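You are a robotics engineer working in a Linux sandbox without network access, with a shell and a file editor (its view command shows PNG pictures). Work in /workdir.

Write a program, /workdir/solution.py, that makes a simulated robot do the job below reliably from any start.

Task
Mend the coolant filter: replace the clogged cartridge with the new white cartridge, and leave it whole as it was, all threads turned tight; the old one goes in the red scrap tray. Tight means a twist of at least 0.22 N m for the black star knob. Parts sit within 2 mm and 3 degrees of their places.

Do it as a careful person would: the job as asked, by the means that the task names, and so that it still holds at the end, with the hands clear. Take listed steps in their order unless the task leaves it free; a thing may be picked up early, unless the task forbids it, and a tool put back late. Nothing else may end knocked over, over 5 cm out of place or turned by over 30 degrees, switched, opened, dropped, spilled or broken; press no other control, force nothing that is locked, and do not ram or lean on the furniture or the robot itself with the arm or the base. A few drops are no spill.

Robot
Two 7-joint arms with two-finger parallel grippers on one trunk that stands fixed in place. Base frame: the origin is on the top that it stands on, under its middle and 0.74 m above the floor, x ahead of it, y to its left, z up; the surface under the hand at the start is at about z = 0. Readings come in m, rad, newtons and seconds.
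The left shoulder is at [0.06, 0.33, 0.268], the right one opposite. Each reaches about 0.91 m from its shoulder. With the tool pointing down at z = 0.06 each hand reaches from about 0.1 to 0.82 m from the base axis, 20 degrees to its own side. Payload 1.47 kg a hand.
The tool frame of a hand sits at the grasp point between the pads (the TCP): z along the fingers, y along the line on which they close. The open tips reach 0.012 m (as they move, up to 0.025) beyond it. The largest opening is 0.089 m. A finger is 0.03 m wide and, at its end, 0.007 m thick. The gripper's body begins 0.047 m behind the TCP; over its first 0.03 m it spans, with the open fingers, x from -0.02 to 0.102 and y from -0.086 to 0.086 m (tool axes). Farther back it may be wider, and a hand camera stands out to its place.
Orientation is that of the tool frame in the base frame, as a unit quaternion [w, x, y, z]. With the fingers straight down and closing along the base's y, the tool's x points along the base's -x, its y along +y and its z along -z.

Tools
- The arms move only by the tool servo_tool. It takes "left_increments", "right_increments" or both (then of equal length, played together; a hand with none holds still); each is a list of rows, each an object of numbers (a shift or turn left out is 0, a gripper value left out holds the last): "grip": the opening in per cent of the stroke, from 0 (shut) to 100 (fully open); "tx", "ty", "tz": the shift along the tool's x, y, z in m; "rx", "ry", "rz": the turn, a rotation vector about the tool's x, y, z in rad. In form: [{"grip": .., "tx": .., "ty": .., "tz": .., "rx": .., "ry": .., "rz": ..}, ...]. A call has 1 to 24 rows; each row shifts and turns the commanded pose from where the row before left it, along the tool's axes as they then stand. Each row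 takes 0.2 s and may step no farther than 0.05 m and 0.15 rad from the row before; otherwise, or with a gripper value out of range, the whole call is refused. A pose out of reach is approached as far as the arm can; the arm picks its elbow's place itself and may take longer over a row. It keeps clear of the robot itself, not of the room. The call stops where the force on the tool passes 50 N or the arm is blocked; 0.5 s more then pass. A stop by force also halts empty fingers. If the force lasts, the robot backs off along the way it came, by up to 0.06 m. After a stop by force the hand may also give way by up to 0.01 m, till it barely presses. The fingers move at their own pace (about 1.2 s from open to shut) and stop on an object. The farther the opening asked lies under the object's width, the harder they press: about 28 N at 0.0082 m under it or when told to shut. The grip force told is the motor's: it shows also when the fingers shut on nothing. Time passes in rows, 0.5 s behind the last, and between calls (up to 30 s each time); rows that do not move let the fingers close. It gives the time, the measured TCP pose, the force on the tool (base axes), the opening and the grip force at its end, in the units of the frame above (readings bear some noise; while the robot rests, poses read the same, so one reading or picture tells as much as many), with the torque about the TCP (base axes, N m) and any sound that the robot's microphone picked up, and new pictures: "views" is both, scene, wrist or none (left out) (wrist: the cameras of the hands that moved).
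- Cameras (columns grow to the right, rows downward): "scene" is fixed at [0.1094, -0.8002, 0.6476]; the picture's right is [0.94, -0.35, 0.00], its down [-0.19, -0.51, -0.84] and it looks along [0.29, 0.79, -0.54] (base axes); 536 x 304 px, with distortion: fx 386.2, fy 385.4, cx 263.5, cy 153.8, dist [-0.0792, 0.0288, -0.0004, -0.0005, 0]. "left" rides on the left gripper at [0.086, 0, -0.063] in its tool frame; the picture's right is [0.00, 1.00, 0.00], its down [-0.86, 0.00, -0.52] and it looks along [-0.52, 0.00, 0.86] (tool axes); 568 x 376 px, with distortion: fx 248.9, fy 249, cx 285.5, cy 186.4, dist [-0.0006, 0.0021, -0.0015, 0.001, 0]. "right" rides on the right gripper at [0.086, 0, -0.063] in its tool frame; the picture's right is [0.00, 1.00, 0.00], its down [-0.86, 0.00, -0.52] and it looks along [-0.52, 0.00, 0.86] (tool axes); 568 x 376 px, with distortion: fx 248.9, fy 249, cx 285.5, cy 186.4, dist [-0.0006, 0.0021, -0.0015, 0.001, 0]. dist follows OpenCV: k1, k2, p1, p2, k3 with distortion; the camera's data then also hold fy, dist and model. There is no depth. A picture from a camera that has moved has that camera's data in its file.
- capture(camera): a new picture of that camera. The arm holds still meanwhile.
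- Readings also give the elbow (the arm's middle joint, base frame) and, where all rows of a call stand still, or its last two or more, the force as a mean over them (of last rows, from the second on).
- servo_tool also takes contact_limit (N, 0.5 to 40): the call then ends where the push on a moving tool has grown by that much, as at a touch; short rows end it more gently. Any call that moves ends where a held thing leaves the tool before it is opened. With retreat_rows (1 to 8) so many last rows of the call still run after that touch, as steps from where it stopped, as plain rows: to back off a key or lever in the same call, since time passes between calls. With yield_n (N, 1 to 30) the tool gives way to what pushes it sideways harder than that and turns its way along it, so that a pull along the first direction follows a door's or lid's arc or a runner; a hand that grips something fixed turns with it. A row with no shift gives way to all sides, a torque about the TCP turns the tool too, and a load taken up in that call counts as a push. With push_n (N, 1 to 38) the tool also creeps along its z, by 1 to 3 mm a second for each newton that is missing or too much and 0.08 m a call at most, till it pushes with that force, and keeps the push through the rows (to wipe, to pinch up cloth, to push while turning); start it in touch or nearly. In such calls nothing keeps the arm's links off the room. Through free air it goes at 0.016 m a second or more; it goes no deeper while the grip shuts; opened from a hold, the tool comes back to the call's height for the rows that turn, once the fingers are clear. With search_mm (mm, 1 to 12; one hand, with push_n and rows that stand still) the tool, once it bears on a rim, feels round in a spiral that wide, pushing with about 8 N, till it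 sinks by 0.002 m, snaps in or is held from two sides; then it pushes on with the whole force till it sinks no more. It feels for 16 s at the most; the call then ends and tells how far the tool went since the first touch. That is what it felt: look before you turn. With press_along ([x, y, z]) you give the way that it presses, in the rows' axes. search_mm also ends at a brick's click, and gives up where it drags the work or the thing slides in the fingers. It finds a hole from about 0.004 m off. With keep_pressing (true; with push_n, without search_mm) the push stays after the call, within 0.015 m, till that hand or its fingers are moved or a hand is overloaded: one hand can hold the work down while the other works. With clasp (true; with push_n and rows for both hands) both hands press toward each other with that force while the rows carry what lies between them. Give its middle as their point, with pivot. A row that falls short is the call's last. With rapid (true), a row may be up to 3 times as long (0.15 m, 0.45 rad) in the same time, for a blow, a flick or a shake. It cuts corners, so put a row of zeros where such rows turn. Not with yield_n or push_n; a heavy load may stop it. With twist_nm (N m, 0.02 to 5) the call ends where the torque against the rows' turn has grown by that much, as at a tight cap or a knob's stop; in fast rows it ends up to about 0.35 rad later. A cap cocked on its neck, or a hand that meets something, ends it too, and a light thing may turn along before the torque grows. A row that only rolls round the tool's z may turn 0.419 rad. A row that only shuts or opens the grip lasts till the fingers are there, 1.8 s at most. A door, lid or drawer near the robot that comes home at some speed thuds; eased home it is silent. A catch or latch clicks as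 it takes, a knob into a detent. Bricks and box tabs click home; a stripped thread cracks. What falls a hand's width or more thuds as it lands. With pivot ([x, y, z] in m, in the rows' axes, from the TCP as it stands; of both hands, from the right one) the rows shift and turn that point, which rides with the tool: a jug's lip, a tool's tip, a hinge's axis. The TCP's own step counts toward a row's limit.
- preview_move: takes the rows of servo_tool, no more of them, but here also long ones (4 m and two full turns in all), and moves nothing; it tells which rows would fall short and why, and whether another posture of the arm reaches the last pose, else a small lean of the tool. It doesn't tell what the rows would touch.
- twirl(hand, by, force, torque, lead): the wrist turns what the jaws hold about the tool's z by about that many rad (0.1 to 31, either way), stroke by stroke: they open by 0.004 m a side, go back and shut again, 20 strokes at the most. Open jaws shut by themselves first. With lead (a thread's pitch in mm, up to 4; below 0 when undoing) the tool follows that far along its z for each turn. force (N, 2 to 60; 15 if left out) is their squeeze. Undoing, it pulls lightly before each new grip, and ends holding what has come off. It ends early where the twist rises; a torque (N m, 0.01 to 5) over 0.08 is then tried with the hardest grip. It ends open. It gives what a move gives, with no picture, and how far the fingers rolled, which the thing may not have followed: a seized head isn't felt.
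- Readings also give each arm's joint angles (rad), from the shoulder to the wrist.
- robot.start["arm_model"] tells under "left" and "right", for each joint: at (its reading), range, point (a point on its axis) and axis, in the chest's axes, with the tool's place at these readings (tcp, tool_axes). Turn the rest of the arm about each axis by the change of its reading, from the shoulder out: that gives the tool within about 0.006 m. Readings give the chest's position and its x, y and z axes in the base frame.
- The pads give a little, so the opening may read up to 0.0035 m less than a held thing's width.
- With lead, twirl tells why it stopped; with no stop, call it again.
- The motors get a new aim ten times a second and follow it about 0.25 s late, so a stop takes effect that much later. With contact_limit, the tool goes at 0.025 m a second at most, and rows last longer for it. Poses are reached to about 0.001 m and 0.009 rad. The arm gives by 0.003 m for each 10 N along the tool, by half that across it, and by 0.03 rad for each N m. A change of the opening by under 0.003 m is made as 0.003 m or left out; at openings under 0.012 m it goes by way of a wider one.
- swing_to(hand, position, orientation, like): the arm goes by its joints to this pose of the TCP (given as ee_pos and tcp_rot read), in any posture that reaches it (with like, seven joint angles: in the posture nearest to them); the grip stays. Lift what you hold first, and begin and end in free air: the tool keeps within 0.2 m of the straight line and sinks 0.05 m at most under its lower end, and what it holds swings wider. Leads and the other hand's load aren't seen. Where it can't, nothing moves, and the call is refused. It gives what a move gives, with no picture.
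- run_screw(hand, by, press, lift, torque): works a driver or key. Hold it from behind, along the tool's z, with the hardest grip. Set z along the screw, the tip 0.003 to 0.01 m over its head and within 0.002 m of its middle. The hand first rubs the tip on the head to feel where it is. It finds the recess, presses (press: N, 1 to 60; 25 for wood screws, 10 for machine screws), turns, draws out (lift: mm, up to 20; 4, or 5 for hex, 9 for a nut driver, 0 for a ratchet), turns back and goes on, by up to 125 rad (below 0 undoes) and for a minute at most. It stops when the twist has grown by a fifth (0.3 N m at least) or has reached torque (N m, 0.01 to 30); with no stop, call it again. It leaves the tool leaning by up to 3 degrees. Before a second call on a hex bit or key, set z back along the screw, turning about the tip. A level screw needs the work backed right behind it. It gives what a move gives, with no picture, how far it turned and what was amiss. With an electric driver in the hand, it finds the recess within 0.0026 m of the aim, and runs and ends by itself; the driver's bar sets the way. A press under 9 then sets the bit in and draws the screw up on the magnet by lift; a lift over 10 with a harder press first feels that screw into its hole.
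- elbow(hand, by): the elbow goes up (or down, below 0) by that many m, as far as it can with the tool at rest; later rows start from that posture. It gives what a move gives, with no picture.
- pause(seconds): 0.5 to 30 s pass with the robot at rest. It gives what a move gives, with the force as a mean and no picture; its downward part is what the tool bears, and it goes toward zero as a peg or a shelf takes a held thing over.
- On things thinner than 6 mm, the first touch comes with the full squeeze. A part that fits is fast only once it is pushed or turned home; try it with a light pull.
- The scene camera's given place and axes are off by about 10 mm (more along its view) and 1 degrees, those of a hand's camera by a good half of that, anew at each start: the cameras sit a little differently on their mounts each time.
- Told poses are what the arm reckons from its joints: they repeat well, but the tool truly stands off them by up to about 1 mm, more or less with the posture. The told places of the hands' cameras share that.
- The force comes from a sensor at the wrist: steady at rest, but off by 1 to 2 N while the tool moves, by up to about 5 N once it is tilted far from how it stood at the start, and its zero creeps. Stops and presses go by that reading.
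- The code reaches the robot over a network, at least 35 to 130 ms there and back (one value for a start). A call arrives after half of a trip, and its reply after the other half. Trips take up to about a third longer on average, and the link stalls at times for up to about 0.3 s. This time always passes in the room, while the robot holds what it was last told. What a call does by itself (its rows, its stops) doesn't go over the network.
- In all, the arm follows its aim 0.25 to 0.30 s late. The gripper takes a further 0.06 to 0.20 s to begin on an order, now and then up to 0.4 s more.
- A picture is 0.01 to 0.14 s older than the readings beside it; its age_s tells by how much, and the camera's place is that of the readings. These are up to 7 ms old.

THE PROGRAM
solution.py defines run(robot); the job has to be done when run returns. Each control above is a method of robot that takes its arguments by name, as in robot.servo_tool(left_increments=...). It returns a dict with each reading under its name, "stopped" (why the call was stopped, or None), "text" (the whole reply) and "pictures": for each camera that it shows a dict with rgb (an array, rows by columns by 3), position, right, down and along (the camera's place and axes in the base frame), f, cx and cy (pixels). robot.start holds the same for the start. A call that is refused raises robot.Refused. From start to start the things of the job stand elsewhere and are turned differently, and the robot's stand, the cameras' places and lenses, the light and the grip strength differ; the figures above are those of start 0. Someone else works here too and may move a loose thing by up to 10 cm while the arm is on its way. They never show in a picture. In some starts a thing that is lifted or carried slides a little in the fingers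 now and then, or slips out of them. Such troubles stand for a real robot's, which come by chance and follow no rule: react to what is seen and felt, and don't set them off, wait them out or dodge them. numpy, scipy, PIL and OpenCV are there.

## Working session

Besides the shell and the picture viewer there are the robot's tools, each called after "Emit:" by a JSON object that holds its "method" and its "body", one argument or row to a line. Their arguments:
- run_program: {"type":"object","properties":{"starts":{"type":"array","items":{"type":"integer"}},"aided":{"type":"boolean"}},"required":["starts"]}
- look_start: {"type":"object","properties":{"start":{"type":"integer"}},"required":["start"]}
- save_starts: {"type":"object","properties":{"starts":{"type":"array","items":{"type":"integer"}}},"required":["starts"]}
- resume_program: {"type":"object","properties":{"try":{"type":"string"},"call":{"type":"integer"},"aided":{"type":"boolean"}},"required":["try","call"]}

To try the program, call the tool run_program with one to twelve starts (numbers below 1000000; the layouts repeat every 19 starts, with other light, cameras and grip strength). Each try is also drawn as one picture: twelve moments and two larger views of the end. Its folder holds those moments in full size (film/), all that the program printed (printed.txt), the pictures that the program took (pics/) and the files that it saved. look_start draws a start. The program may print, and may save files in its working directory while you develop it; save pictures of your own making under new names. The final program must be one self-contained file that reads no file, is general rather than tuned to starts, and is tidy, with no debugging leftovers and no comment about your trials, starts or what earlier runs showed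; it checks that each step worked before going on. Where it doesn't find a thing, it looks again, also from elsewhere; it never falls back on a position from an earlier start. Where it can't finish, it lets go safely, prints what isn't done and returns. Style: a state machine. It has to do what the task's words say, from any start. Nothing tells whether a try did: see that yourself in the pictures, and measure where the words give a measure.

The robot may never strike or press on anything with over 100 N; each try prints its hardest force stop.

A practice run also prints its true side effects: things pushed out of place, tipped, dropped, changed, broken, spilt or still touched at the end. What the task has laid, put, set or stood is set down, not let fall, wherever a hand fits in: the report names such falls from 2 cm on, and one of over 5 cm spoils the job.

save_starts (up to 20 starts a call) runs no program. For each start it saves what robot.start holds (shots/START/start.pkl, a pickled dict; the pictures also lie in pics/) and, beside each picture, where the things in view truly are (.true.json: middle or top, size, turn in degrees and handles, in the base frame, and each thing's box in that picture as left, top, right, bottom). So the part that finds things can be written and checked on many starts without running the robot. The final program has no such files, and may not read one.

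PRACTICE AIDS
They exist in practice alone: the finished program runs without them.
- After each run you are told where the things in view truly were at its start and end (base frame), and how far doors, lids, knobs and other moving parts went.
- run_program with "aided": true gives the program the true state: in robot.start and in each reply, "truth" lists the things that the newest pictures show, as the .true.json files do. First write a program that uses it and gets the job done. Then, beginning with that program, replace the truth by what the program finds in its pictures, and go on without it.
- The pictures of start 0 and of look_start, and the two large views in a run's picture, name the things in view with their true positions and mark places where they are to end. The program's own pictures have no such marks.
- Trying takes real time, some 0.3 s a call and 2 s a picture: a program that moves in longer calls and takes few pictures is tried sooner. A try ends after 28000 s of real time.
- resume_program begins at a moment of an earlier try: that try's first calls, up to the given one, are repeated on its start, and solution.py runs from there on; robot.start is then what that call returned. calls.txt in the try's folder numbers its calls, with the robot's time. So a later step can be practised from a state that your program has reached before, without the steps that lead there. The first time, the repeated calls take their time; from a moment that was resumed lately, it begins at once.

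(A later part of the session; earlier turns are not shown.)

```bash
cd /workdir; cat src/p2_motion.py
```

```text
# ---------------------------------------------------------------------------- stances and the arm
#
# A stance is an array (x, y, z, yaw, pitch) for the TCP. The fingers close along a level line; with
# pitch 0 they point down, and a pitch over 0 leans the wrist toward the yaw, with the camera on top.

SHOULDER = np.array([0.06, -0.33])
STROKE = 0.089
PITCH_RANGE = (-0.5, 1.13)
YAW, PITCH = 3, 4


def attitudes(stances):
    return Rotation.from_euler('ZY', stances[..., YAW:] + [0, math.pi]).as_matrix()


def pose_of(stance):
    return Pose(stance[:3], attitudes(stance))


def free_yaw(place):
    """The yaw at which the last joint stands in the middle of its range."""
    return math.atan2(place[1] - SHOULDER[1], place[0] - SHOULDER[0]) - math.pi


def stance_at(point, yaw, pitch=0.0):
    return np.array([*point, free_yaw(point) + wrap(yaw - free_yaw(point)), pitch])


def stance_with(point, local, yaw, pitch):
    """The stance that brings a point of the tool frame to a point of the base frame."""
    return stance_at(point - attitudes(np.array([0, 0, 0, yaw, pitch])) @ local, yaw, pitch)


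def raised(stance, by):
    return stance + [0, 0, by, 0, 0]


def at_height(stance, z):
    return raised(stance, z - stance[2])


def landing(shape, skew):
    """For a part that leans by skew in the level hand: the most upright rest that the wrist can give it, and the pitch for that."""
    for rest in np.radians(shape.rests):
        wanted = math.copysign(rest, skew) - skew
        pitch = np.clip(wanted, *PITCH_RANGE)
        if abs(wanted - pitch) < (0.1 if rest else shape.steady):
            break
    return rest, pitch


def likes(stance, others):
    """How many of the other stances are much the same."""
    return sum(np.linalg.norm((stance - other) * [8, 8, 0, 1, 2]) < 0.45 for other in others)


def line(start, goal, step=0.03):
    change = goal - start
    count = math.ceil(max(np.linalg.norm(change[:3]) / step, np.linalg.norm(change[YAW:]) / 0.12, 1))
    return np.linspace(start, goal, count + 1)[1:]


def arc(start, goal, bow):
    """A path round the shoulder, bowed outward by that much half way."""
    ends = [np.array([apart(s, SHOULDER), free_yaw(s), *s[2:]]) for s in (start, goal)]
    change = ends[1] - ends[0]
    length = math.hypot(change[0], change[1] * max(ends[0][0], ends[1][0])) + math.pi * abs(bow)
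    count = math.ceil(max(length / 0.025, np.linalg.norm(change[YAW:]) / 0.12, 1))
    path = np.linspace(*ends, count + 1)[1:]
    reach = path[:, 0] + bow * np.sin(np.linspace(0, math.pi, count + 1)[1:])
    path[:, :2] = SHOULDER - reach[:, None] * np.c_[np.cos(path[:, 1]), np.sin(path[:, 1])]
    return path


def strain(stance):
    """A cost that grows as the wrist nears the ends of its reach or of its last joint, or bends backward."""
    reach = apart(pose_of(stance).outer(-0.27 * UP), SHOULDER)
    roll = free_yaw(stance) - stance[YAW]
    bend = stance[PITCH] * math.cos(roll)
    return 15 * max(0.18 - reach, reach - 0.6, 0) + 3 * max(abs(roll) - 2.5, 0) + 0.03 * abs(roll + 2.0) + 2.5 * max(bend - 0.4, 0)


def hand_spheres(opening):
    """The hand and the wrist as spheres (x, y, z, radius) in the tool frame."""
    tip, side = fingertip(opening), opening / 2
    finger = np.array([[-0.009, side + 0.003, tip - 0.006, 0.006], [0.009, side + 0.003, tip - 0.006, 0.006],
                       [-0.007, side + 0.005, tip - 0.022, 0.009], [0.007, side + 0.005, tip - 0.022, 0.009],
                       [0, side + 0.01, tip - 0.045, 0.017], [0, side + 0.019, tip - 0.075, 0.024]])
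    body = [[0, 0, -0.092, 0.045], [0, 0, -0.14, 0.047], [0, 0, -0.19, 0.05], [0, 0, -0.24, 0.055], [0, 0, -0.3, 0.09],
            [0.05, 0, -0.095, 0.03], [0.08, 0, -0.07, 0.028]]
    return np.vstack([finger, finger * [1, -1, 1, 1], body])


def spheres(points):
    return np.c_[points[::5], np.full(len(points[::5]), 0.002)]


class Arm:
    """One arm. It reckons the commanded pose from its own rows and keeps it near the measured one."""

    def __init__(self, robot, side):
        self.robot, self.side = robot, side
        self.load = None
        self.aim = Pose([0, 0, 0])
        self.note(robot.start, 1.0)

    def note(self, reply, trust):
        self.reply = reply
        w, x, y, z = reply[f'{self.side}_tcp_rot']
        self.tool = Pose(reply[f'{self.side}_ee_pos'], Rotation.from_quat([x, y, z, w]).as_matrix())
        self.width = reply[f'{self.side}_width']
        self.joints = reply[f'{self.side}_joint angles']
        self.aim = self.aim.nudged(trust * self.aim.twist_to(self.tool))
        if self.load and (self.width < 0.5 * self.load or 'left the tool' in str(reply.get('stopped'))):
            self.load, self.aim = None, self.tool
            raise Setback('it slipped out of the fingers')
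        return reply

    @property
    def stance(self):
        across = self.aim.R[:, 1]
        near = free_yaw(self.aim.p) - self.joints[6]
        yaw = near + wrap(math.atan2(-across[0], across[1]) - near)
        return np.array([*self.aim.p, yaw, math.atan2(-self.aim.axis @ toward(yaw), -self.aim.axis[2])])

    def rows(self, stances):
        poses = [self.aim] + [pose_of(stance) for stance in stances]
        steps = [Pose([0, 0, 0]).twist_to(a.inverse() @ b) for a, b in zip(poses, poses[1:])]
        return [dict(zip(('tx', 'ty', 'tz', 'rx', 'ry', 'rz'), map(float, step))) for step in steps]

    def servo(self, rows, **options):
        return self.robot.servo_tool(**{f'{self.side}_increments': rows}, **options)

    def reaches(self, stances):
        picks = np.unique(np.linspace(0, len(stances) - 1, 24).round().astype(int))
        reply = self.robot.preview_move(**{f'{self.side}_increments': self.rows(stances[picks])})
        return 'every row is in reach' in reply['text']

    def follow(self, stances, **options):
        """Moves through the stances. Tells whether a touch ended the move."""
        for first in range(0, len(stances), 24):
            chunk = stances[first:first + 24]
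            reply = self.servo(self.rows(chunk), **options)
            self.aim = pose_of(chunk[-1])
            short = np.linalg.norm(reply[f'{self.side}_ee_pos'] - self.aim.p) > 0.005
            self.note(reply, 1.0 if reply['stopped'] or short else 0.25)
            if reply['stopped'] and 'contact_limit' in options:
                return True
            if reply['stopped']:
                raise Setback(reply['stopped'])
            if short:
                raise OutOfReach('the arm fell short')
        return False

    def go(self, goal, step=0.03):
        self.follow(line(self.stance, goal, step))

    def feel(self, goal, limit, step=0.004):
        return self.follow(line(self.stance, goal, step), contact_limit=limit)

    def rest(self, **options):
        return self.note(self.servo([{}], **options), 0.0)

    def open(self, opening=STROKE):
        self.load = None
        self.note(self.servo([{'grip': min(100.0, 100 * opening / STROKE)}]), 1.0)

    def shut(self):
        self.note(self.servo([{'grip': 0}]), 0.1)

    def twirl(self, **options):
        return self.note(self.robot.twirl(hand=self.side, **options), 1.0)['stopped']

    def feel_for_hole(self):
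        self.note(self.servo([{}] * 3, push_n=6, search_mm=4), 1.0)

    def press_along(self, stances):
        self.note(self.servo(self.rows(stances), push_n=3, press_along=(-UP @ self.aim.R).tolist()), 1.0)

    def swing(self, stance, like):
        x, y, z, w = map(float, Rotation.from_matrix(attitudes(stance)).as_quat())
        self.note(self.robot.swing_to(hand=self.side, position=stance[:3].tolist(), orientation=[w, x, y, z], like=like), 1.0)

    def raise_elbow(self):
        if abs(self.joints[2]) > 0.45:
            self.note(self.robot.elbow(hand=self.side, by=0.3), 0.5)


# ---------------------------------------------------------------------------- the bench

CELL = 0.005
GRID = level_grid([-0.14, -0.8], [0.8, 0.5], CELL)
LOW = 0.06
SLOPE = ((0.03, 0.13), (0.065, 0.2), (0.1, 0.28))
MARGIN = 0.015
DRAW = 0.045

# The robot's own stand, as upright columns (x, y, radius, bottom, top): arm bases, camera post, its bracket and pole.
STAND = np.array(
    [[0.06, y, 0.07, 0.0, 0.32] for y in (-0.33, 0.33)] + [[0, 0, 0.05, 0.0, 0.045], [0, 0, 0.03, 0.0, 0.11]]
    + [[x, 0, 0.03, 0.075, 0.11] for x in (-0.08, -0.04, 0.02, 0.04)] + [[0.055, y, 0.015, 0.075, 0.11] for y in (-0.015, 0.015)]
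    + [[-0.25 * (z - 0.08), 0, 0.03, z, z + 0.04] for z in np.arange(0.1, 0.7, 0.04)])


def disc(diameter):
    size = round(diameter / CELL) | 1
    return cv2.getStructuringElement(cv2.MORPH_ELLIPSE, (size, size))


def distance_to(mask):
    """For each cell the distance to the marked ones, below 0 among them."""
    outside, inside = (cv2.distanceTransform(cells.astype(np.uint8), cv2.DIST_L2, cv2.DIST_MASK_PRECISE) for cells in (~mask, mask))
    return (outside - inside) * CELL


def opened(mask, diameter):
    return cv2.morphologyEx(mask.astype(np.uint8), cv2.MORPH_OPEN, disc(diameter))


def lookup(chart, points):
    index = np.clip(np.round((points[..., :2] - GRID[0, 0, :2]) / CELL).astype(int), 0, np.array(chart.shape) - 1)
    return chart[index[..., 0], index[..., 1]]


def front_normal(mask):
    """The direction into the marked area across its longest straight edge that faces the robot."""
    edge = GRID[mask & ~lookup(mask, GRID - [CELL, 0, 0]) & (np.abs(GRID[..., 1] + 0.07) < 0.35)]
    bins = np.arange(-0.2, 1.0, CELL)
    return max((toward(angle) for angle in np.radians(range(-40, 41, 2))),
               key=lambda normal: np.convolve(np.histogram(edge @ normal, bins)[0], [1, 2, 1]).max())


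def gap(sideways, upward):
    """The signed distance to an upright body, from the distances to its side and to its top or bottom."""
    return np.hypot(np.maximum(sideways, 0), np.maximum(upward, 0)) + np.minimum(np.maximum(sideways, upward), 0)


class Bench:
    """What stands where: a chart of the bench from the survey, and the filter, the tray and the parts on it."""

    def __init__(self, parts):
        self.parts = parts
        self.rod = self.tray = None
        self.blocked = []

    def chart(self, views):
        """What is not seen to be bare bench is in the way. Narrow things count as low; the wide leaflet rises away from its front edge."""
        bare = sum(view.shows_bare(GRID) for view in views) >= np.clip(sum(view.shows(GRID) for view in views) // 2, 1, 2)
        for part in self.loose():
            bare |= np.linalg.norm((GRID - part.middle)[..., :2], axis=2) < part.shape.radius + 0.015
        _, labels, stats, _ = cv2.connectedComponentsWithStats(bare.astype(np.uint8), connectivity=4)
        covered = labels != 1 + stats[1:, cv2.CC_STAT_AREA].argmax()
        self.to_covered = distance_to(covered)
        covered &= (GRID[..., 0] > 0.12) & (self.to_known(GRID) > 0.025)
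        tall = covered & (cv2.dilate(opened(covered, 0.17), disc(0.09)) > 0)
        self.to_tall = distance_to(tall)
        back = front_normal(tall)
        self.layers = [distance_to(opened(covered, 0.025) > 0)] + [distance_to(tall & lookup(tall, GRID - depth * back)) for depth, _ in SLOPE]

    def in_tray(self, points, margin=0.0):
        return np.all(np.abs(self.tray.inner(points)[..., :2]) < TRAY_SIZE / 2 - margin, -1)

    def columns(self, skip=None):
        """All known things as columns, but for one part; to skip a part on the rod leaves out the whole stack."""
        columns = list(STAND) + [[*place[:2], 0.03, 0.0, LOW] for place in self.blocked]
        if self.rod is not None:
            columns += [[*self.rod[:2], 0.07, 0.0, 0.012], [*self.rod[:2], 0.055, 0.0, BASE_TOP + 0.003]]
            if skip is None or skip.place != 'rod':
                columns.append([*self.rod[:2], 0.005, 0.0, ROD_TIP])
                columns += [[*self.rod[:2], part.shape.radius, 0.0, part.seat + part.shape.height] for part in self.parts if part.place == 'rod']
        if self.tray is not None:
            rim = CIRCLE[:, :2] / np.abs(CIRCLE[:, :2]).max(1, keepdims=True) * TRAY_SIZE / 2
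            columns += [[x, y, 0.006, 0.0, TRAY_RIM] for x, y, _ in self.tray.outer(np.c_[rim, np.zeros(len(rim))])]
        for part in self.loose(skip):
            columns.append([*part.middle[:2], np.linalg.norm((part.points - part.middle)[:, :2], axis=1).max(), 0.0, part.top])
        return np.array(columns)

    def to_known(self, points):
        """The distance, seen from above, to the nearest known thing."""
        nearest = np.min([np.hypot(points[..., 0] - x, points[..., 1] - y) - r for x, y, r, _, _ in self.columns()], 0)
        return nearest if self.tray is None else np.where(self.in_tray(points), 0.0, nearest)

    def offsets(self, stances, spheres, columns):
        """For spheres that ride on the tool: how far the middle of each is beside, under and over each thing."""
        middles = stances[:, None, :3] + np.einsum('nij,kj->nki', attitudes(stances), spheres[:, :3])
        x, y, z = np.moveaxis(middles[..., None], -2, 0)
        beside = [np.hypot(x - columns[:, 0], y - columns[:, 1]) - columns[:, 2]] + [lookup(layer, middles) for layer in self.layers]
        tops = [LOW] + [top for _, top in SLOPE]
        return np.dstack(beside), np.r_[columns[:, 3], np.zeros(len(tops))] - z, z - np.r_[columns[:, 4], tops]

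    def clearance(self, stances, spheres, columns):
        """How near the spheres come to anything, over all the stances."""
        beside, under, over = self.offsets(stances, spheres, columns)
        return (gap(beside, np.maximum(under, over)) - spheres[:, 3:]).min()

    def skyline(self, stances, spheres, floor):
        """For each stance, the least height at which the spheres pass over everything and over that floor."""
        beside, _, over = self.offsets(stances, spheres, np.vstack([self.columns(), [0.0, 0.0, 2.0, 0.0, floor]]))
        room = spheres[:, 3:] + MARGIN
        return stances[:, 2] + np.where(beside < room, room - over, -1.0).max((1, 2))

    def loose(self, skip=None):
        return [part for part in self.parts if part is not skip and part.place in ('bench', 'tray')]

    def novelty(self, part, pose):
        """A weight for a find: 1 on what is charted as free, less where something else is known to be."""
        points = pose.outer(part.shape.points)
        taken = any(apart(other.middle, part.shape.middle(pose)) < other.shape.radius + 0.005 for other in self.loose(part))
        return 0.5 if taken else 0.5 + 0.5 * np.mean((lookup(self.to_covered, points) > 0) | self.in_tray(points))

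    def floor_for(self, part):
        """A function that gives the height on which the part would rest at a place, or None if it can't be there."""
        taken = [(column[:2], column[2]) for column in STAND if column[3] == 0] + [(self.rod, 0.04)]
        taken += [(twin.middle, twin.shape.radius) for twin in self.loose(part) if twin.shape is part.shape]

        def floor_at(place):
            if lookup(self.to_tall, place) < -0.02 or any(apart(place, middle) < radius for middle, radius in taken):
                return None
            return TRAY_FLOOR if self.tray is not None and self.in_tray(place) else 0.0
        return floor_at

    def way_to_room(self, part):
        """The level direction in which a part gains the most room and comes within easier reach."""
        start, columns = stance_at(part.middle, 0.0), self.columns(part)
        body = spheres(pose_of(start).inner(part.points))

        def merit(way):
            steps = line(start, start + np.r_[DRAW * way, 0, 0], DRAW / 3)
            return sum(self.clearance(step[None], body, columns) - max(abs(apart(step, SHOULDER) - 0.43) - 0.2, 0) for step in steps)
        return max(CIRCLE[::3], key=merit)

    def free_spots(self, count):
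        """Places to set a part down, as (cost, place): bare all round, in easy reach and near the filter."""
        places = GRID[::4, ::4].reshape(-1, 3)
        room = np.minimum(lookup(self.to_covered, places), self.to_known(places))
        reach = np.linalg.norm(places[:, :2] - SHOULDER, axis=1)
        cost = 12 * np.maximum(0.11 - room, 0) + 8 * np.maximum(np.abs(reach - 0.41) - 0.14, 0)
        cost += 0.5 * np.linalg.norm((places - self.rod)[:, :2], axis=1) + 100 * ((room < 0.05) | (places[:, 0] < 0.18))
        spots = []
        for _ in range(count):
            spots.append((cost.min(), places[cost.argmin()]))
            cost[np.linalg.norm(places - spots[-1][1], axis=1) < 0.07] = np.inf
        return spots
```

```bash
cd /workdir; sed -n 1,330p src/p3_job.py
```

```text
# ---------------------------------------------------------------------------- the job

HOME = np.array([0.27, -0.1, 0.38, 0.0, 0.0])
HOME_JOINTS = [0.85, -0.5, 0.0, 2.0, 0.0, 1.5, -2.3]
LEFT_PARKING = np.array([0.3, 0.55, 0.4, 1.3])
STATIONS = np.array([HOME[:3], [0.33, -0.4, 0.38], [0.27, 0.12, 0.38]])
OUTPOSTS = np.array([[0.55, -0.5, 0.26], [0.25, -0.62, 0.26]])
HOVER = 0.05
SPARE = 0.026
SNUG = 0.002
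CARRY = 0.025
CEILING = 0.44
FOUND = 0.6
PATIENCE = 14


class Job:
    """The state machine. Each state does one thing, checks it and returns the next state, or raises Setback."""

    def __init__(self, robot):
        self.robot = robot
        self.arm, self.left = Arm(robot, 'right'), Arm(robot, 'left')
        self.camera = Camera(self.arm.tool.inverse() @ picture_pose(robot.start['pictures']['right']))
        self.knob = Part('star knob', KNOB, 0.131)
        self.housing = Part('housing', HOUSING, BASE_TOP)
        self.retainer = Part('retainer', RETAINER, 0.101)
        self.old = Part('clogged cartridge', CARTRIDGE, BASE_TOP)
        self.new = Part('new cartridge', CARTRIDGE, BASE_TOP, 'lost')
        self.bench = Bench([self.knob, self.housing, self.retainer, self.old, self.new])
        self.steps = [(self.knob, 'bench'), (self.housing, 'bench'), (self.retainer, 'bench'), (self.old, 'tray'),
                      (self.new, 'rod'), (self.retainer, 'rod'), (self.housing, 'rod'), (self.knob, 'rod')]
        self.overview, self.closeups = [], []
        self.ready = False
        self.tries = 0
        self.tried = []
        self.grip = self.hold = self.target = None

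    @property
    def part(self):
        return self.steps[0][0]

    @property
    def goal(self):
        return self.steps[0][1]

    def run(self):
        state = self.prepare
        while state is not None:
            try:
                state = state()
            except (Setback, self.robot.Refused) as trouble:
                print(f'{self.part.name if self.ready else "survey"}: {trouble}')
                state = self.again(self.reset_posture if isinstance(trouble, OutOfReach) else self.recover)

    def again(self, state):
        self.tries += 1
        return state if self.tries <= PATIENCE else self.give_up

    # ------------------------------------------------------------------------ getting to know the bench

    def prepare(self):
        start = self.left.stance
        self.left.go(at_height(start, max(start[2], LEFT_PARKING[2])))
        self.left.go(np.r_[LEFT_PARKING[:3], start[YAW] + wrap(LEFT_PARKING[YAW] - start[YAW]), 0.0])
        self.go_home()
        self.arm.open()
        return self.survey

    def survey(self):
        """Looks all round from each station, a little shifted at every new try."""
        bench, headings = self.bench, [(-2.3, 0.35), (-0.75, 0.35), (0.85, 0.35), (2.0, 0.0)]
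        self.overview, bench.rod, bench.tray = [], None, None
        for station in STATIONS + 0.04 * min(self.tries, 1) * toward(2.4 * self.tries):
            for roll, pitch in headings:
                self.arm.follow(arc(self.arm.stance, stance_at(station, free_yaw(station) - roll, pitch), 0.0))
                self.overview.append(self.look())
            self.arm.raise_elbow()
            headings.reverse()
        self.camera.balance(self.overview[:4])
        bench.chart(self.overview)
        finds = [find(replace(HOUSING, marks=[]), view, HOME, 0.4, self.base_at, (0,), 6) for view in self.overview]
        ranked, bench.tray = agreed(HOUSING, finds, 0.05), find_tray(self.overview, HOME, 0.5)
        if not ranked or ranked[0][0] < 1.0 or bench.tray is None:
            raise Setback('the filter or the tray is not in sight')
        bench.rod = ranked[0][1].p * [1, 1, 0]
        bench.chart(self.overview)
        return self.calibrate

    def base_at(self, place):
        return BASE_TOP if lookup(self.bench.to_tall, place) > -0.02 else None

    def calibrate(self):
        """Looks at the knob's insert from all round, to measure both the camera's mount and the rod's place."""
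        top, self.closeups = self.bench.rod + KNOB_TOP * UP, []
        for roll, ahead, side, height in ((1.3, 0.0, 0.0, 0.11), (1.3, 0.0, 0.0, 0.04), (-0.4, 0.03, 0.05, 0.04), (-0.4, 0.03, -0.05, 0.04),
                                          (-2.0, 0.03, -0.05, 0.04), (-2.0, 0.03, 0.05, 0.04), (-2.0, 0.0, 0.0, 0.11), (-2.0, 0.0, 0.0, 0.035)):
            self.travel(self.clear_above(stance_with(top, [ahead, side, height], free_yaw(top) - roll - 0.1 * self.tries, 0.0)))
            self.closeups.append(self.look())
        rings = [(view, brass_ring(view, top)) for view in self.closeups + self.overview]
        top = self.camera.calibrate([(view, ring) for view, ring in rings if ring is not None], top)
        if top is None:
            raise Setback('the views of the knob do not agree')
        self.bench.rod = top * [1, 1, 0]
        return self.take_stock

    def take_stock(self):
        """Finds the new cartridge before anything is taken apart."""
        bench, new, views = self.bench, self.new, self.overview + self.closeups
        for part in bench.parts:
            part.pose = Pose(bench.rod + part.seat * UP)
        bench.tray = find_tray(self.overview, bench.tray.p, 0.2) or bench.tray
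        bench.chart(self.overview)
        rests = new.shape.rests[:1 + self.tries]
        score, new.pose = self.standing_out(new, [self.sightings(new, view, HOME, 0.45, rests, 8) for view in views], views)
        if score < FOUND:
            raise Setback('the new cartridge is not in sight')
        new.place = 'bench'
        bench.chart(self.overview)
        self.ready, self.tries = True, 0
        return self.locate

    # ------------------------------------------------------------------------ taking a part

    def locate(self):
        """Looks at the part from just above its grasp, until it is seen where the hand is about to take it."""
        part = self.part
        if part.place == 'lost':
            return self.search
        may_draw = part.top < 0.065 and self.tries % 4 < 3
        if may_draw and part.misses(part.pose) > 1:
            return self.draw_clear
        for _ in range(4):
            stance = self.hover_over(part)
            before, pose = part.pose, self.spot(part, self.look())
            if pose is None:
                part.miss()
                raise Setback('it is not where it was expected')
            part.pose = pose
            if np.linalg.norm(pose.p - before.p) < 0.008 and pose.axis @ before.axis > 0.97:
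                return self.draw_clear if may_draw and self.room(stance) < SNUG else self.grasp
        raise Setback('it does not stay in one place')

    def search(self):
        """Looks for the part from all round its last place, then on the rod, and then from farther off."""
        part, bench = self.part, self.bench
        self.arm.open()
        views, finds = [], []
        for count, station in enumerate([part.middle * [1, 1, 0] + 0.24 * UP, *STATIONS, *OUTPOSTS]):
            fresh = self.look_round(station)
            views += fresh
            finds += [self.strays(part, view, station, 0.3, 20) for view in fresh]
            score, pose = self.standing_out(part, finds, views)
            if score > 2 * FOUND:
                break
            if count == 0 and self.fell_onto_rod(part):
                return self.locate
        if score < FOUND:
            raise Setback('it is nowhere in sight')
        part.place, part.pose = 'bench', pose
        if self.goal == 'tray' and bench.in_tray(part.shape.middle(pose)) and part.misses(pose) > 1:
            part.place = 'tray'
            return self.advance
        return self.locate

    def draw_clear(self):
        """Sets the fingertips on a low part that lies too close to something, and draws it toward open bench."""
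        part, arm = self.part, self.arm
        self.hold, way = part.shape.hold(part.pose), self.bench.way_to_room(part)
        arm.open(0.55 * self.hold.width)
        top = part.pose.outer(UP * self.hold.height) * [1, 1, 0] + part.top * UP
        options = []
        for yaw in part.yaws[0] + ANGLES[::5]:
            behind = top - 0.4 * part.shape.radius * (way @ toward(yaw)) * toward(yaw)
            askew = np.abs(wrap(part.yaws - yaw)).min()
            options += [(0.5 * askew + pitch, stance_with(behind, [-0.015 * bool(pitch), 0, fingertip(arm.width)], yaw, pitch))
                        for pitch in (0.0, 0.4, 0.8)]
        if not arm.feel(raised(self.hover(options, 0.02, arm.width), -0.02), 2, 0.003):
            raise Setback('the fingertips did not meet it')
        start = arm.stance
        arm.press_along(line(start, start + np.r_[DRAW * way, 0, 0], 0.003))
        part.pose = Pose(part.pose.p + 0.8 * DRAW * way, part.pose.R)
        arm.go(raised(arm.stance, HOVER), 0.004)
        return self.again(self.locate)

    def grasp(self):
        part = self.part
        self.reach_round(part)
        if part.place != 'rod':
            share, pose = fit(part.shape, part.pose, [self.look()], sliding(part.shape, part.pose), shown=0.3)
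            if share < 0.4 or apart(part.shape.middle(pose), part.middle) > 0.005:
                raise Setback('it is no longer between the fingers')
            part.pose = pose
        self.pinch(part)
        return self.unscrew if part is self.knob and part.place == 'rod' else self.lift

    def unscrew(self):
        for _ in range(7):
            stop = self.arm.twirl(by=-31, lead=-PITCH_MM)
            if stop and 'come off' in stop:
                return self.lift
            if stop:
                raise Setback(stop)
        raise Setback('it does not come off its thread')

    def lift(self):
        part, start = self.part, self.arm.stance
        on_rod = part.place == 'rod'
        part.place, self.arm.load = 'hand', self.arm.width
        if on_rod:
            part.seat_yaw = part.yaw
            self.arm.go(raised(start, ROD_TIP + MARGIN - (self.arm.tool @ self.grip).p[2]), 0.02)
        else:
            way_out = self.way_out(start)
            if way_out.any():
                self.arm.go(raised(start, 0.004))
                self.arm.go(raised(start, 0.004) + way_out, 0.01)
            self.arm.go(raised(start, CARRY) + way_out, 0.015)
        self.arm.raise_elbow()
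        if self.goal == 'tray':
            return self.discard
        return self.insert if self.goal == 'rod' and self.held_square() else self.set_down

    # ------------------------------------------------------------------------ putting it where it belongs

    def set_down(self):
        """Stands the part on a free spot, as upright as the wrist allows."""
        part = self.part
        _, pitch = landing(part.shape, self.skew())
        self.lower(self.hover_with(part, self.bench.free_spots(3 if abs(pitch) < 0.3 else 10), pitch))
        pose = self.spot(part, self.look())
        if pose is None:
            part.place = 'lost'
            raise Setback('it is not where it was set down')
        part.pose = pose
        if self.goal == 'bench' and pose.tilt < 0.2:
            return self.advance
        return self.again(self.locate)

    def discard(self):
        part, bench, skew = self.part, self.bench, self.skew()
        pitch = np.clip(min(-skew, math.copysign(math.pi / 2, skew) - skew, key=abs), *PITCH_RANGE)
        for _ in range(4):
            stance = self.hover_with(part, [(0.0, bench.tray.p + TRAY_FLOOR * UP)], pitch, TRAY_RIM + 0.01)
            before, bench.tray = bench.tray, self.look_for_tray()
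            if apart(before.p, bench.tray.p) < 0.02:
                break
        else:
            raise Setback('the tray does not stay in one place')
        self.lower(stance)
        pose = self.spot(part, self.look())
        self.travel(self.clear_above(raised(self.arm.stance, 0.1)))
        bench.tray = self.look_for_tray()
        part.pose = pose or part.pose
        if pose is None or not bench.in_tray(part.shape.middle(pose), 0.015):
            raise Setback('it is not in the tray')
        part.place = 'tray'
        return self.advance

    def insert(self):
        """Lowers the part over the rod, and feels for the way on where it catches."""
        part, rod = self.part, self.bench.rod
        stance = self.hover_with(part, [(0.0, rod + (ROD_TIP + MARGIN + 0.005) * UP)], 0.0, 0.0, part.seat_yaw)
        if not self.regauge() or not self.held_square():
            return self.set_down
        self.arm.go(stance_with(rod + (ROD_TIP + 0.007) * UP, self.grip.p, stance[YAW], 0.0), 0.01)
        seated = stance_with(rod + part.seat * UP, self.grip.p, stance[YAW], 0.0)
        if not self.arm.feel(raised(seated, -0.006), 3):
            raise Setback('it met nothing on the rod')
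        for _ in range(1 if part is self.knob else 3):
            if self.height_over_seat() > 0.0015:
                self.arm.feel_for_hole()
                self.regauge()
        if self.height_over_seat() > (0.013 if part is self.knob else 0.003):
            raise Setback('it does not go down the rod')
        part.place, part.pose, self.arm.load = 'rod', Pose(rod + part.seat * UP), None
        return self.tighten if part is self.knob else self.check_seat

    def check_seat(self):
        part = self.part
        self.let_go()
        pose = self.on_rod(part, self.look())
        if pose is None or pose.p[2] > part.seat + 0.0025 or pose.tilt > 0.05:
            raise Setback('it does not sit in its place')
        return self.advance

    def tighten(self):
        for _ in range(5):
            if self.arm.twirl(by=31, lead=PITCH_MM, torque=TIGHT):
                break
        self.let_go()
        self.arm.raise_elbow()
        return self.check_knob

    def check_knob(self):
        """Sees that the knob is down on the housing, then takes it anew and feels that it stands up to a twist."""
        knob = self.knob
        knob.yaw = None
        self.hover_over(knob)
        pose = self.on_rod(knob, self.look())
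        if pose is None or pose.p[2] > knob.seat + 0.003:
            raise Setback('it is not down on the housing')
        knob.pose = Pose(self.bench.rod + knob.seat * UP, pose.R)
        self.reach_round(knob)
        self.pinch(knob)
        if 'rose to the torque' not in str(self.arm.twirl(by=1.0, lead=PITCH_MM, torque=PROOF)):
            return self.again(self.tighten)
        self.let_go()
        return self.advance

    def advance(self):
        self.steps.pop(0)
        self.tries, self.tried = 0, []
        return self.locate if self.steps else self.finish

    def finish(self):
        self.arm.go(at_height(self.arm.stance, HOME[2]))
        print('Done: the new cartridge is in, the knob is tight and the clogged cartridge is in the tray.')

    # ------------------------------------------------------------------------ when a step fails

    def recover(self):
        """Gets the hand into free air, and works out where the part has to be taken up again."""
        part = self.part
        if not self.ready:
            return self.prepare
        if part.place == 'hand' and self.arm.load is None:
            part.place, part.pose = 'lost', self.arm.tool @ self.grip
            if apart(part.pose.p, self.bench.rod) < 0.01:
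```

```bash
cd /workdir; sed -n 331,640p src/p3_job.py; cat src/dbg.py src/x_drop.py src/build.sh
```

```text
                part.place, part.pose = 'rod', Pose(self.bench.rod + part.seat * UP)
        elif self.target is not None:
            self.tried.append(self.target)
        if part.place == 'bench':
            part.miss()
        if part.place != 'hand' and self.hold and 0.005 < self.arm.width < self.hold.width + 0.01:
            self.arm.open(self.hold.width + SPARE)
        self.rise()
        return self.set_down if part.place == 'hand' else self.locate

    def reset_posture(self):
        state = self.recover()
        self.go_home()
        return state

    def give_up(self):
        """Sets down what the hand holds, gets clear and tells what is left to do."""
        for act in (self.put_aside, self.arm.open, self.rise):
            try:
                act()
            except (Setback, self.robot.Refused) as trouble:
                print(f'While letting go: {trouble}')
        places = {'bench': 'off the filter', 'tray': 'into the tray', 'rod': 'onto the filter'}
        print('Not done: ' + ', '.join(f'{part.name} {places[goal]}' for part, goal in self.steps) + ', knob tightened.')

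    def put_aside(self):
        if self.arm.load:
            try:
                self.rise()
                self.set_down()
            finally:
                if self.arm.load:
                    self.arm.feel(at_height(self.arm.stance, 0.0), 3)

    # ------------------------------------------------------------------------ seeing

    def look(self):
        picture = self.arm.rest(views='wrist')['pictures']['right']
        tool = Pose(self.arm.tool.p, picture_pose(picture).R @ self.camera.told.R.T)
        return View(self.camera, picture, tool, self.arm.width)

    def look_round(self, station):
        """Views to all sides from a station, which is moved into easy reach if it lies outside."""
        station = np.r_[SHOULDER - np.clip(apart(station, SHOULDER), 0.26, 0.58) * toward(free_yaw(station))[:2], station[2]]
        views = []
        for roll in (-2.1, 0.0, 2.1):
            stance = self.clear_above(stance_at(station, free_yaw(station) - roll - 0.1 * (self.tries % 3), 0.35))
            try:
                if self.arm.reaches(np.vstack(self.route(stance))):
                    self.travel(stance)
                    views.append(self.look())
            except OutOfReach:
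                self.go_home()
        return views

    def look_for_tray(self):
        tray = find_tray([self.look()], self.bench.tray.p, 0.25)
        if tray is None:
            self.travel(self.clear_above(at_height(self.arm.stance, HOME[2]) + [0, 0, 0, 0, 0.35]))
            tray = find_tray([self.look()], self.bench.tray.p, 0.4)
        if tray is None:
            raise Setback('the tray is not in sight')
        return tray

    def sightings(self, part, view, around, span, rests, count):
        found = find(part.shape, view, around[:3], span, self.bench.floor_for(part), rests, count)
        if part.shape is CARTRIDGE:
            found = [(share, pose) for share, pose in found if is_clogged(view, pose) in (None, part is self.old)]
        return found

    def strays(self, part, view, around, span, count):
        """Sightings of a part that may lie anywhere and anyhow."""
        found = self.sightings(part, view, around, span, part.shape.rests, count)
        return [(share * self.bench.novelty(part, pose), pose) for share, pose in found]

    def standing_out(self, part, finds, views):
        """The best find, as (score, pose). Bare bench seen in its place counts against it, and so do earlier misses there."""
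        def weight(pose):
            points = pose.outer(part.shape.points)
            bare = sum(view.shows_bare(points).sum() for view in views) / max(1, sum(view.shows(points).sum() for view in views))
            return (1 - bare) * 0.9 ** part.misses(pose)

        return best_first([(0.0, None)] + [(score * weight(pose), pose) for score, pose in agreed(part.shape, finds, 0.012)[:100]])[0]

    def spot(self, part, view):
        """The part's pose in a close view, at or near its last place, or None."""
        if part.place == 'rod':
            return self.on_rod(part, view)
        share, pose = fit(part.shape, part.pose, [view], sliding(part.shape, part.pose))
        if share > 0.4 and apart(pose.p, part.pose.p) < 0.004:
            share = max(share, FOUND) + 0.08
        share, pose = best_first([(share, pose)] + self.strays(part, view, part.middle, 0.15, 4))[0]
        return pose if share > FOUND else None

    def fell_onto_rod(self, part):
        self.travel(self.clear_above(stance_at(self.bench.rod + 0.2 * UP, free_yaw(self.bench.rod) + 2.0)))
        pose = self.on_rod(part, self.look())
        if pose is not None:
            part.place, part.pose = 'rod', pose
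        return pose is not None

    def on_rod(self, part, view):
        """The part's pose if it is on the rod, whether seated, higher up or askew, or None."""
        shape = part.shape if part.shape.star else replace(part.shape, marks=[])
        guesses = [Pose(self.bench.rod + (part.seat + up) * UP, turn(UP * spin))
                   for up in (0.0, 0.004, 0.008, 0.012) for spin in (np.arange(3) * LOBE / 3 if shape.star else [0.0])]
        shifts = [0.0002 * view.tool.R[:, 0], 0.0005 * view.tool.R[:, 1], 0.004 * UP]
        found = [fit(shape, guess, [view], about(guess.p, guess, shifts, [0.3 * UP])) for guess in guesses]
        for guess in guesses:
            freedom = about(shape.middle(guess), guess, np.diag([0.002, 0.002, 0.004]), np.diag([0.08, 0.08, 0.3]))
            share, pose = fit(shape, guess, [view], freedom, (12, 8, 5, 3, 2, 2))
            if pose.tilt > 0.06:
                found.append((share - 0.2, pose))
        share, pose = best_first(found)[0]
        return pose if share > 0.5 else None

    def regauge(self):
        """Measures anew how the part sits in the fingers, in which it may have slid. Tells whether it was seen there."""
        view, shape = self.look(), self.part.shape
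        guess, axes = view.tool @ self.grip, view.tool.R.T
        if not shape.star:
            shape = replace(shape, marks=[])
        freedom = about(guess.outer(UP * self.hold.height), guess, axes * [[0.0003], [0.0007], [0.004]], axes * [[0.005], [0.02], [0.2]])
        share, pose = best_first(fit(shape, guess.nudged(np.r_[slide * axes[2], 0, 0, 0]), [view], freedom, (8, 5, 3, 2, 2), 0.3)
                                 for slide in (0.0, 0.005))[0]
        if share > 0.4:
            self.grip = view.tool.inverse() @ pose
        return share > 0.4

    def held_square(self):
        return self.hold is self.part.shape.standing and self.grip.tilt > math.pi - 0.06

    def skew(self):
        """How far the held part would lean with the fingers straight down."""
        return 0.0 if self.held_square() else math.atan2(-self.grip.axis[0], -self.grip.axis[2])

    def height_over_seat(self):
        return (self.arm.tool @ self.grip).p[2] - self.part.seat

    # ------------------------------------------------------------------------ moving

    def body(self, *openings):
        """The hand, at these openings or as it is, and what it holds, as spheres in the tool frame."""
        hands = [hand_spheres(opening) for opening in openings or [self.arm.width]]
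        return np.vstack(hands + ([spheres(self.grip.outer(self.part.shape.points))] if self.arm.load else []))

    def room(self, stance, *openings):
        """How much room there is on the way down to a stance; without openings, also for closing on the part there."""
        body = self.body(*openings or (self.hold.width, self.hold.width + SPARE))
        return self.bench.clearance(line(raised(stance, 0.14), stance, 0.02), body, self.bench.columns(self.part))

    def clear_above(self, stance):
        return at_height(stance, np.clip(self.bench.skyline(stance[None], self.body(), 0.0)[0], stance[2], CEILING))

    def route(self, goal):
        """Legs that lead to a stance: up, across with the wrist nearly upright, and down. A load is carried no higher than it has to be."""
        start = self.arm.stance
        if apart(start, goal) < 0.02 and np.linalg.norm((goal - start)[YAW:]) < 0.4:
            return [line(start, goal, 0.02)]
        first, last = (np.r_[stance[:PITCH], np.clip(stance[PITCH], -0.35, 0.35)] for stance in (start, goal))
        ways = []
        for bow in (0.0, -0.05, 0.05, -0.1, 0.1):
            path = np.vstack([start, line(start, first), arc(first, last, bow), line(last, goal)])
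            least = self.bench.skyline(path, self.body(), CARRY - MARGIN if self.arm.load else 0.08)
            least[[0, -1]] = np.maximum(least[[0, -1]], [start[2], goal[2]])
            rows = np.abs(np.arange(len(path)) - np.arange(len(path))[:, None])
            path[:, 2] = (least - (0.03 if self.arm.load else 0.0) * np.maximum(rows - 1, 0)).max(1)
            over = np.sum(self.bench.to_known(path[:, :3]) < 0.02) if self.arm.load else 0
            ways.append((-sum(stance[2] + strain(stance) / 10 for stance in path) - 0.1 * over, path))
        path = best_first(ways)[0][1]
        path[:, 2] = np.minimum(path[:, 2], CEILING)
        return [line(start, path[0]), path[1:], line(path[-1], goal)]

    def travel(self, goal):
        """Follows the route, by feel where it is tight."""
        legs, body, columns = self.route(goal), self.body(), self.bench.columns(self.part)
        for leg in legs:
            if len(legs) == 1 or np.abs(leg[-1] - self.arm.stance).max() > 0.003:
                options = {'contact_limit': 8} if self.bench.clearance(leg, body, columns) < 0.003 else {}
                if self.arm.follow(leg, **options):
                    raise Setback('the hand met something on its way')
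                if leg[-1, 2] > 0.12:
                    self.arm.raise_elbow()

    def hover(self, options, height, *openings):
        """Takes the best of (cost, stance) that is clear, in reach and unlike those that failed, and goes to that height above it."""
        scored, unreached, self.target = [], [], None
        for cost, stance in options:
            room = self.room(stance, *openings)
            if room > -0.03:
                cost += strain(stance) + 50 * max(MARGIN - room, 0) + 2 * (room < SNUG) + 0.7 * likes(stance, self.tried)
                scored.append((-cost, stance))
        for _, stance in best_first(scored):
            if len(unreached) < 25 and not likes(stance, unreached):
                above = self.clear_above(raised(stance, height))
                if self.arm.reaches(np.vstack(self.route(above) + [stance])):
                    self.target = stance
                    self.travel(above)
                    return stance
                unreached.append(stance)
        raise OutOfReach('there is no clear way to the place')

    def yaw_cost(self, yaw, wanted):
        return 0.0 if wanted is None else 0.15 * min(abs(wrap(yaw - wanted)), 1.5)

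    def grasps(self, part):
        """The ways to take a part as it rests, as (cost, stance). They cost more the more the part must be regrasped."""
        shape, pose, hold = part.shape, part.pose, part.shape.hold(part.pose)
        pitches = (0.0, -0.26, 0.26, PITCH_RANGE[0], 0.5, 0.8, PITCH_RANGE[1])
        if hold is shape.standing:
            pitches = pitches[:1] if part.place == 'rod' else pitches[:4]
        point = pose.outer(UP * hold.height)
        floor = part.points[:, 2].min()
        options = []
        for pitch in pitches:
            sink = 0.015 * abs(math.sin(pitch)) + 0.01 * math.cos(pitch)
            lack = max(0.0, 1 - (point[2] - floor - hold.ledge - 0.002) / sink)
            local = [-0.015 * lack * np.sign(pitch), 0, fingertip(hold.width) - 0.01 * (1 - lack)]
            for yaw in part.yaws:
                skew = wrap(math.atan2(pose.axis @ toward(yaw), pose.axis[2]) - pitch)
                rest, release = landing(shape, skew)
                left = 0.0 if self.goal == 'tray' else rest + abs(abs(skew + release) - rest)
                cost = left + 0.5 * lack + 0.15 * abs(pitch) + 0.4 * (hold is shape.standing and pitch != 0)
                options.append((cost + self.yaw_cost(yaw, part.yaw), stance_with(point, local, yaw, pitch)))
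        return options

    def hover_over(self, part):
        self.hold = part.shape.hold(part.pose)
        opening = min(self.hold.width + SPARE, STROKE)
        if abs(self.arm.width - opening) > 0.004:
            self.arm.open(opening)
        stance = self.hover(self.grasps(part), HOVER)
        part.yaw = stance[YAW]
        return stance

    def hover_with(self, part, spots, pitch, height=CARRY, yaw=None):
        """Carries the part to above one of the (cost, place) spots. Gives the stance at which it would touch."""
        R = attitudes(np.array([0, 0, 0, 0, pitch]))
        corners = np.array([[x, 0, fingertip(self.arm.width)] for x in (-0.015, 0.015)])
        lowest = (np.vstack([self.grip.outer(part.shape.points), corners]) @ R[2]).min()
        middle = part.shape.middle(self.grip)
        options = [(cost + self.yaw_cost(option, yaw), stance_with(place + (middle @ R[2] - lowest) * UP, middle, option, pitch))
                   for cost, place in spots for option in (yaw or 0.0) + ANGLES[::3]]
        stance = self.hover(options, height)
        part.yaw = stance[YAW]
        return stance

    def reach_round(self, part):
        if self.arm.feel(self.hover_over(part), 5, 0.005):
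            raise Setback('the fingers met something on the way down')

    def pinch(self, part):
        self.arm.shut()
        if not -0.005 < self.arm.width - self.hold.width < 0.005:
            raise Setback('the fingers did not close on it as they should')
        self.grip = self.arm.tool.inverse() @ part.pose
        self.grip.p[1] -= self.grip.outer(UP * self.hold.height)[1]

    def way_out(self, start):
        """The shift that a part needs, if any, to come out from under something before it is lifted."""
        body, columns = self.body(), self.bench.columns()
        shifts = [np.zeros(5)] + [np.r_[0.025 * spoke, 0, 0] for spoke in CIRCLE[::5]]
        rooms = [self.bench.clearance(line(raised(start, 0.03) + shift, raised(start, 0.12) + shift, 0.015), body, columns)
                 for shift in shifts]
        return shifts[0] if rooms[0] > 0.003 else shifts[int(np.argmax(rooms))]

    def lower(self, stance):
        """Lowers the part until it rests, and lets go."""
        part = self.part
        self.arm.go(raised(stance, CARRY))
        touched = self.arm.feel(raised(stance, -0.012), 3, 0.003)
        if not touched or self.arm.tool.p[2] > stance[2] + 0.018:
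            self.bench.blocked.append(part.shape.middle(self.arm.tool @ self.grip))
            raise Setback('it did not come to rest where it should')
        pose = self.arm.tool @ self.grip
        rest = min(np.radians(part.shape.rests), key=lambda tilt: abs(tilt - pose.tilt))
        middle = part.shape.middle(pose)
        heading = math.atan2(pose.axis[1], pose.axis[0]) if rest else math.atan2(pose.R[1, 0], pose.R[0, 0])
        part.place, part.pose = 'bench', part.shape.resting(middle, self.bench.floor_for(part)(middle) or 0.0, rest, heading)
        self.let_go()

    def let_go(self):
        self.arm.open(self.hold.width + SPARE)
        self.arm.go(self.clear_above(raised(self.arm.stance, HOVER)), 0.02)

    def rise(self, height=0.25):
        start = self.arm.stance
        with suppress(OutOfReach):
            self.arm.feel(at_height(start, max(start[2], height)), 10, 0.005)

    def go_home(self):
        goal = raised(HOME, 0.05 * bool(self.arm.load))
        self.rise(goal[2])
        self.arm.swing(goal, HOME_JOINTS)


def run(robot):
    Job(robot).run()


# ---- dev only
import pickle, builtins, traceback, time
LOG = open('full.txt', 'w')
def print(*a):
    builtins.print(*a, file=LOG, flush=True)
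    if not str(a[0]).startswith(' '): builtins.print(*a)
NAMES = {'star knob': 'black star knob', 'housing': 'blue filter housing', 'retainer': 'yellow retainer', 'clogged cartridge': 'clogged cartridge', 'new cartridge': 'white cartridge'}
SHOTS = []
np.set_printoptions(precision=4, suppress=True, linewidth=200)
def mm(x): return (np.asarray(x) * 1e3).round(1).tolist()
class Dev(Job):
    def __init__(s, robot):
        super().__init__(robot); s.state = ''; s.T = {}
        for n in 'prepare survey calibrate take_stock locate search draw_clear grasp unscrew lift set_down discard insert check_seat tighten check_knob finish recover reset_posture give_up'.split():
            setattr(s, n, s.traced(n, getattr(s, n)))
    def traced(s, n, f):
        def g():
            s.state = n; t0 = time.process_time()
            try: return f()
            finally: print(' %-11s %-17s t %5.0f cpu %4.1f' % (n, s.part.name if s.steps else '', s.arm.reply['t'], time.process_time() - t0), s.arm.stance.round(3), 'w', s.arm.width, 'j', np.round(s.arm.joints, 1).tolist())
        return g
    def look(s):
        v = super().look(); truth = s.arm.reply.get('truth', [])
        s.T.update({t['name']: t for t in truth}); s.seen = [t['name'] for t in truth]
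        pic = dict(v.picture); pic['rgb'] = cv2.imencode('.png', pic['rgb'])[1]
        SHOTS.append(dict(state=s.state, part=s.part.name, pic=pic, tool=(v.tool.p, v.tool.R), opening=v.opening, truth=truth, t=s.arm.reply['t'],
                          pose=None if s.part.pose is None else (s.part.pose.p, s.part.pose.R), grip=None if s.grip is None else (s.grip.p, s.grip.R)))
        return v
    def err(s, part, pose):
        t = s.T.get(NAMES[part.name])
        if pose is None: return 'NONE' + ('' if t is None else ' true %s tilt %s' % (t['centre'], t['tilt']))
        out = '%s tilt %.1f' % (part.shape.middle(pose).round(3), math.degrees(pose.tilt))
        return out if t is None else out + ' err %s true tilt %s%s' % (mm(part.shape.middle(pose) - t['centre']), t['tilt'], '' if t['name'] in s.seen else ' UNSEEN')
    def spot(s, part, view):
        p = super().spot(part, view)
        if part.place != 'rod': print('    spot #%d' % (len(SHOTS) - 1), s.err(part, p), '' if p is None else 'share %.2f' % fit(part.shape, p, [view], sliding(part.shape, p), (2, 2))[0])
        return p
    def on_rod(s, part, view):
        p = super().on_rod(part, view); print('    on_rod #%d' % (len(SHOTS) - 1), s.err(part, p), '' if p is None else 'over seat %.1f' % ((p.p[2] - part.seat) * 1e3)); return p
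    def regauge(s):
        g = s.grip; ok = super().regauge()
        print('    regauge #%d' % (len(SHOTS) - 1), ok, 'slide', mm(s.grip.p - g.p), s.err(s.part, s.arm.tool @ s.grip), 'over seat %.1f' % (s.height_over_seat() * 1e3)); return ok
    def height_over_seat(s):
        h = super().height_over_seat(); print('      gap %.1f' % (h * 1e3), 'foot off', mm(((s.arm.tool @ s.grip).p - s.bench.rod)[:2])); return h
    def look_for_tray(s):
        p = super().look_for_tray(); t = s.T.get('red scrap tray'); print('    tray #%d' % (len(SHOTS) - 1), p.p, t and t['centre']); return p
    def take_stock(s):
        r = super().take_stock(); k = s.T.get('black star knob'); t = s.T.get('red scrap tray'); s.seen = list(s.T)
        print('    rod', s.bench.rod, k and mm(s.bench.rod[:2] - k['centre'][:2]), 'mount', s.camera.told.twist_to(s.camera.mount), 'tray', s.bench.tray.p, t and t['centre'], 'new', s.new.place, s.err(s.new, s.new.pose))
        return r
    def draw_clear(s):
        before = s.part.middle; r = super().draw_clear(); print("    DRAW", s.part.name, before.round(3), "hand", mm((s.part.middle - before)[:2])); return r
    def standing_out(s, part, finds, views):
        r = super().standing_out(part, finds, views); print('    ranked %.2f' % r[0], s.err(part, r[1])); return r
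    def route(s, goal):
        s.legs = super().route(goal); return s.legs
    def travel(s, goal):
        legs = s.route(goal); body = s.body(); col = s.bench.columns(s.part)
        if s.arm.load or min(s.bench.clearance(l, body, col) for l in legs) < .003:
            print('      travel', 'load' if s.arm.load else 'TIGHT', [round(1e3 * s.bench.clearance(l, body, col)) for l in legs], 'z', (np.vstack(legs)[:, 2] * 100).round().astype(int).tolist())
        super().travel(goal)
    def hover(s, options, height, *o):
        st = super().hover(options, height, *o)
        print('      hover', st.round(3), 'room %.0f' % (1e3 * s.room(st, *o))); return st
_reaches = Arm.reaches
def reaches(s, stances):
    picks = np.unique(np.linspace(0, len(stances) - 1, 24).round().astype(int))
    text = s.robot.preview_move(**{f'{s.side}_increments': s.rows(stances[picks])})['text']
    ok = 'every row is in reach' in text
    if not ok: print('      no reach', stances[-1].round(2), text[-200:].replace('\n', ' '))
    return ok
Arm.reaches = reaches
_twirl = Arm.twirl
def twirl(s, **k):
    r = _twirl(s, **k); print('      twirl', s.tool.p, s.reply['fingers rolled'], r); return r
Arm.twirl = twirl
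_rest = Arm.rest
def rest(s, **k):
    r = _rest(s, **k)
    if not k: print('      torque', r['right_wrist_torque'])
    return r
Arm.rest = rest
def run(robot):
    job = (Trial if 'Trial' in globals() else Dev)(robot)
    try: job.run()
    except Exception: print('CRASH', traceback.format_exc())
    finally:
        c = job.camera
        pickle.dump(dict(shots=SHOTS, told=(c.told.p, c.told.R), mount=(c.mount.p, c.mount.R), grey=c.grey, rod=job.bench.rod), open('log.pkl', 'wb'))

HAZARD = 0.014
class Trial(Dev):
    def __init__(s, robot):
        super().__init__(robot)
        rng = np.random.default_rng(int(robot.start['pictures']['right']['rgb'].astype(np.int64).sum()))
        arm = s.arm; plain = arm.follow; s.drops = 0
        def follow(stances, **options):
            if arm.load and not options and s.drops < 7 and s.tries < 4:
                hits = np.nonzero(rng.random(len(stances)) < HAZARD)[0]
                if len(hits):
                    k = hits[0]; lo = max(0, k - 18)
                    if lo: plain(stances[:lo])
                    part = stances[lo:k + 3]; rows = arm.rows(part)
                    rows[k - lo]['grip'] = min(100.0, 100 * (arm.width + 0.008) / STROKE)
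                    arm.servo(rows); arm.aim = pose_of(part[-1]); s.drops += 1
                    print('  DROP', s.part.name, s.state, stances[k].round(3))
                    load = arm.load; arm.load = None
                    arm.note(s.robot.pause(seconds=1.0), 1.0); arm.load = load
                    arm.shut()
                    print('  DROP failed: still held')
                    if len(stances) > k + 3: return plain(stances[k + 3:])
                    return False
            return plain(stances, **options)
        arm.follow = follow
    def again(s, state):
        return super().again(state) if s.arm.reply['t'] < 2200 else s.give_up
#!/bin/sh
cd /workdir/src
cat p1_vision.py p2_motion.py p3_job.py > ../dev/main.py
cat ../dev/main.py "$@" > ../solution.py
cd ..; python -c "import ast;ast.parse(open('solution.py').read())"; wc -l solution.py
```

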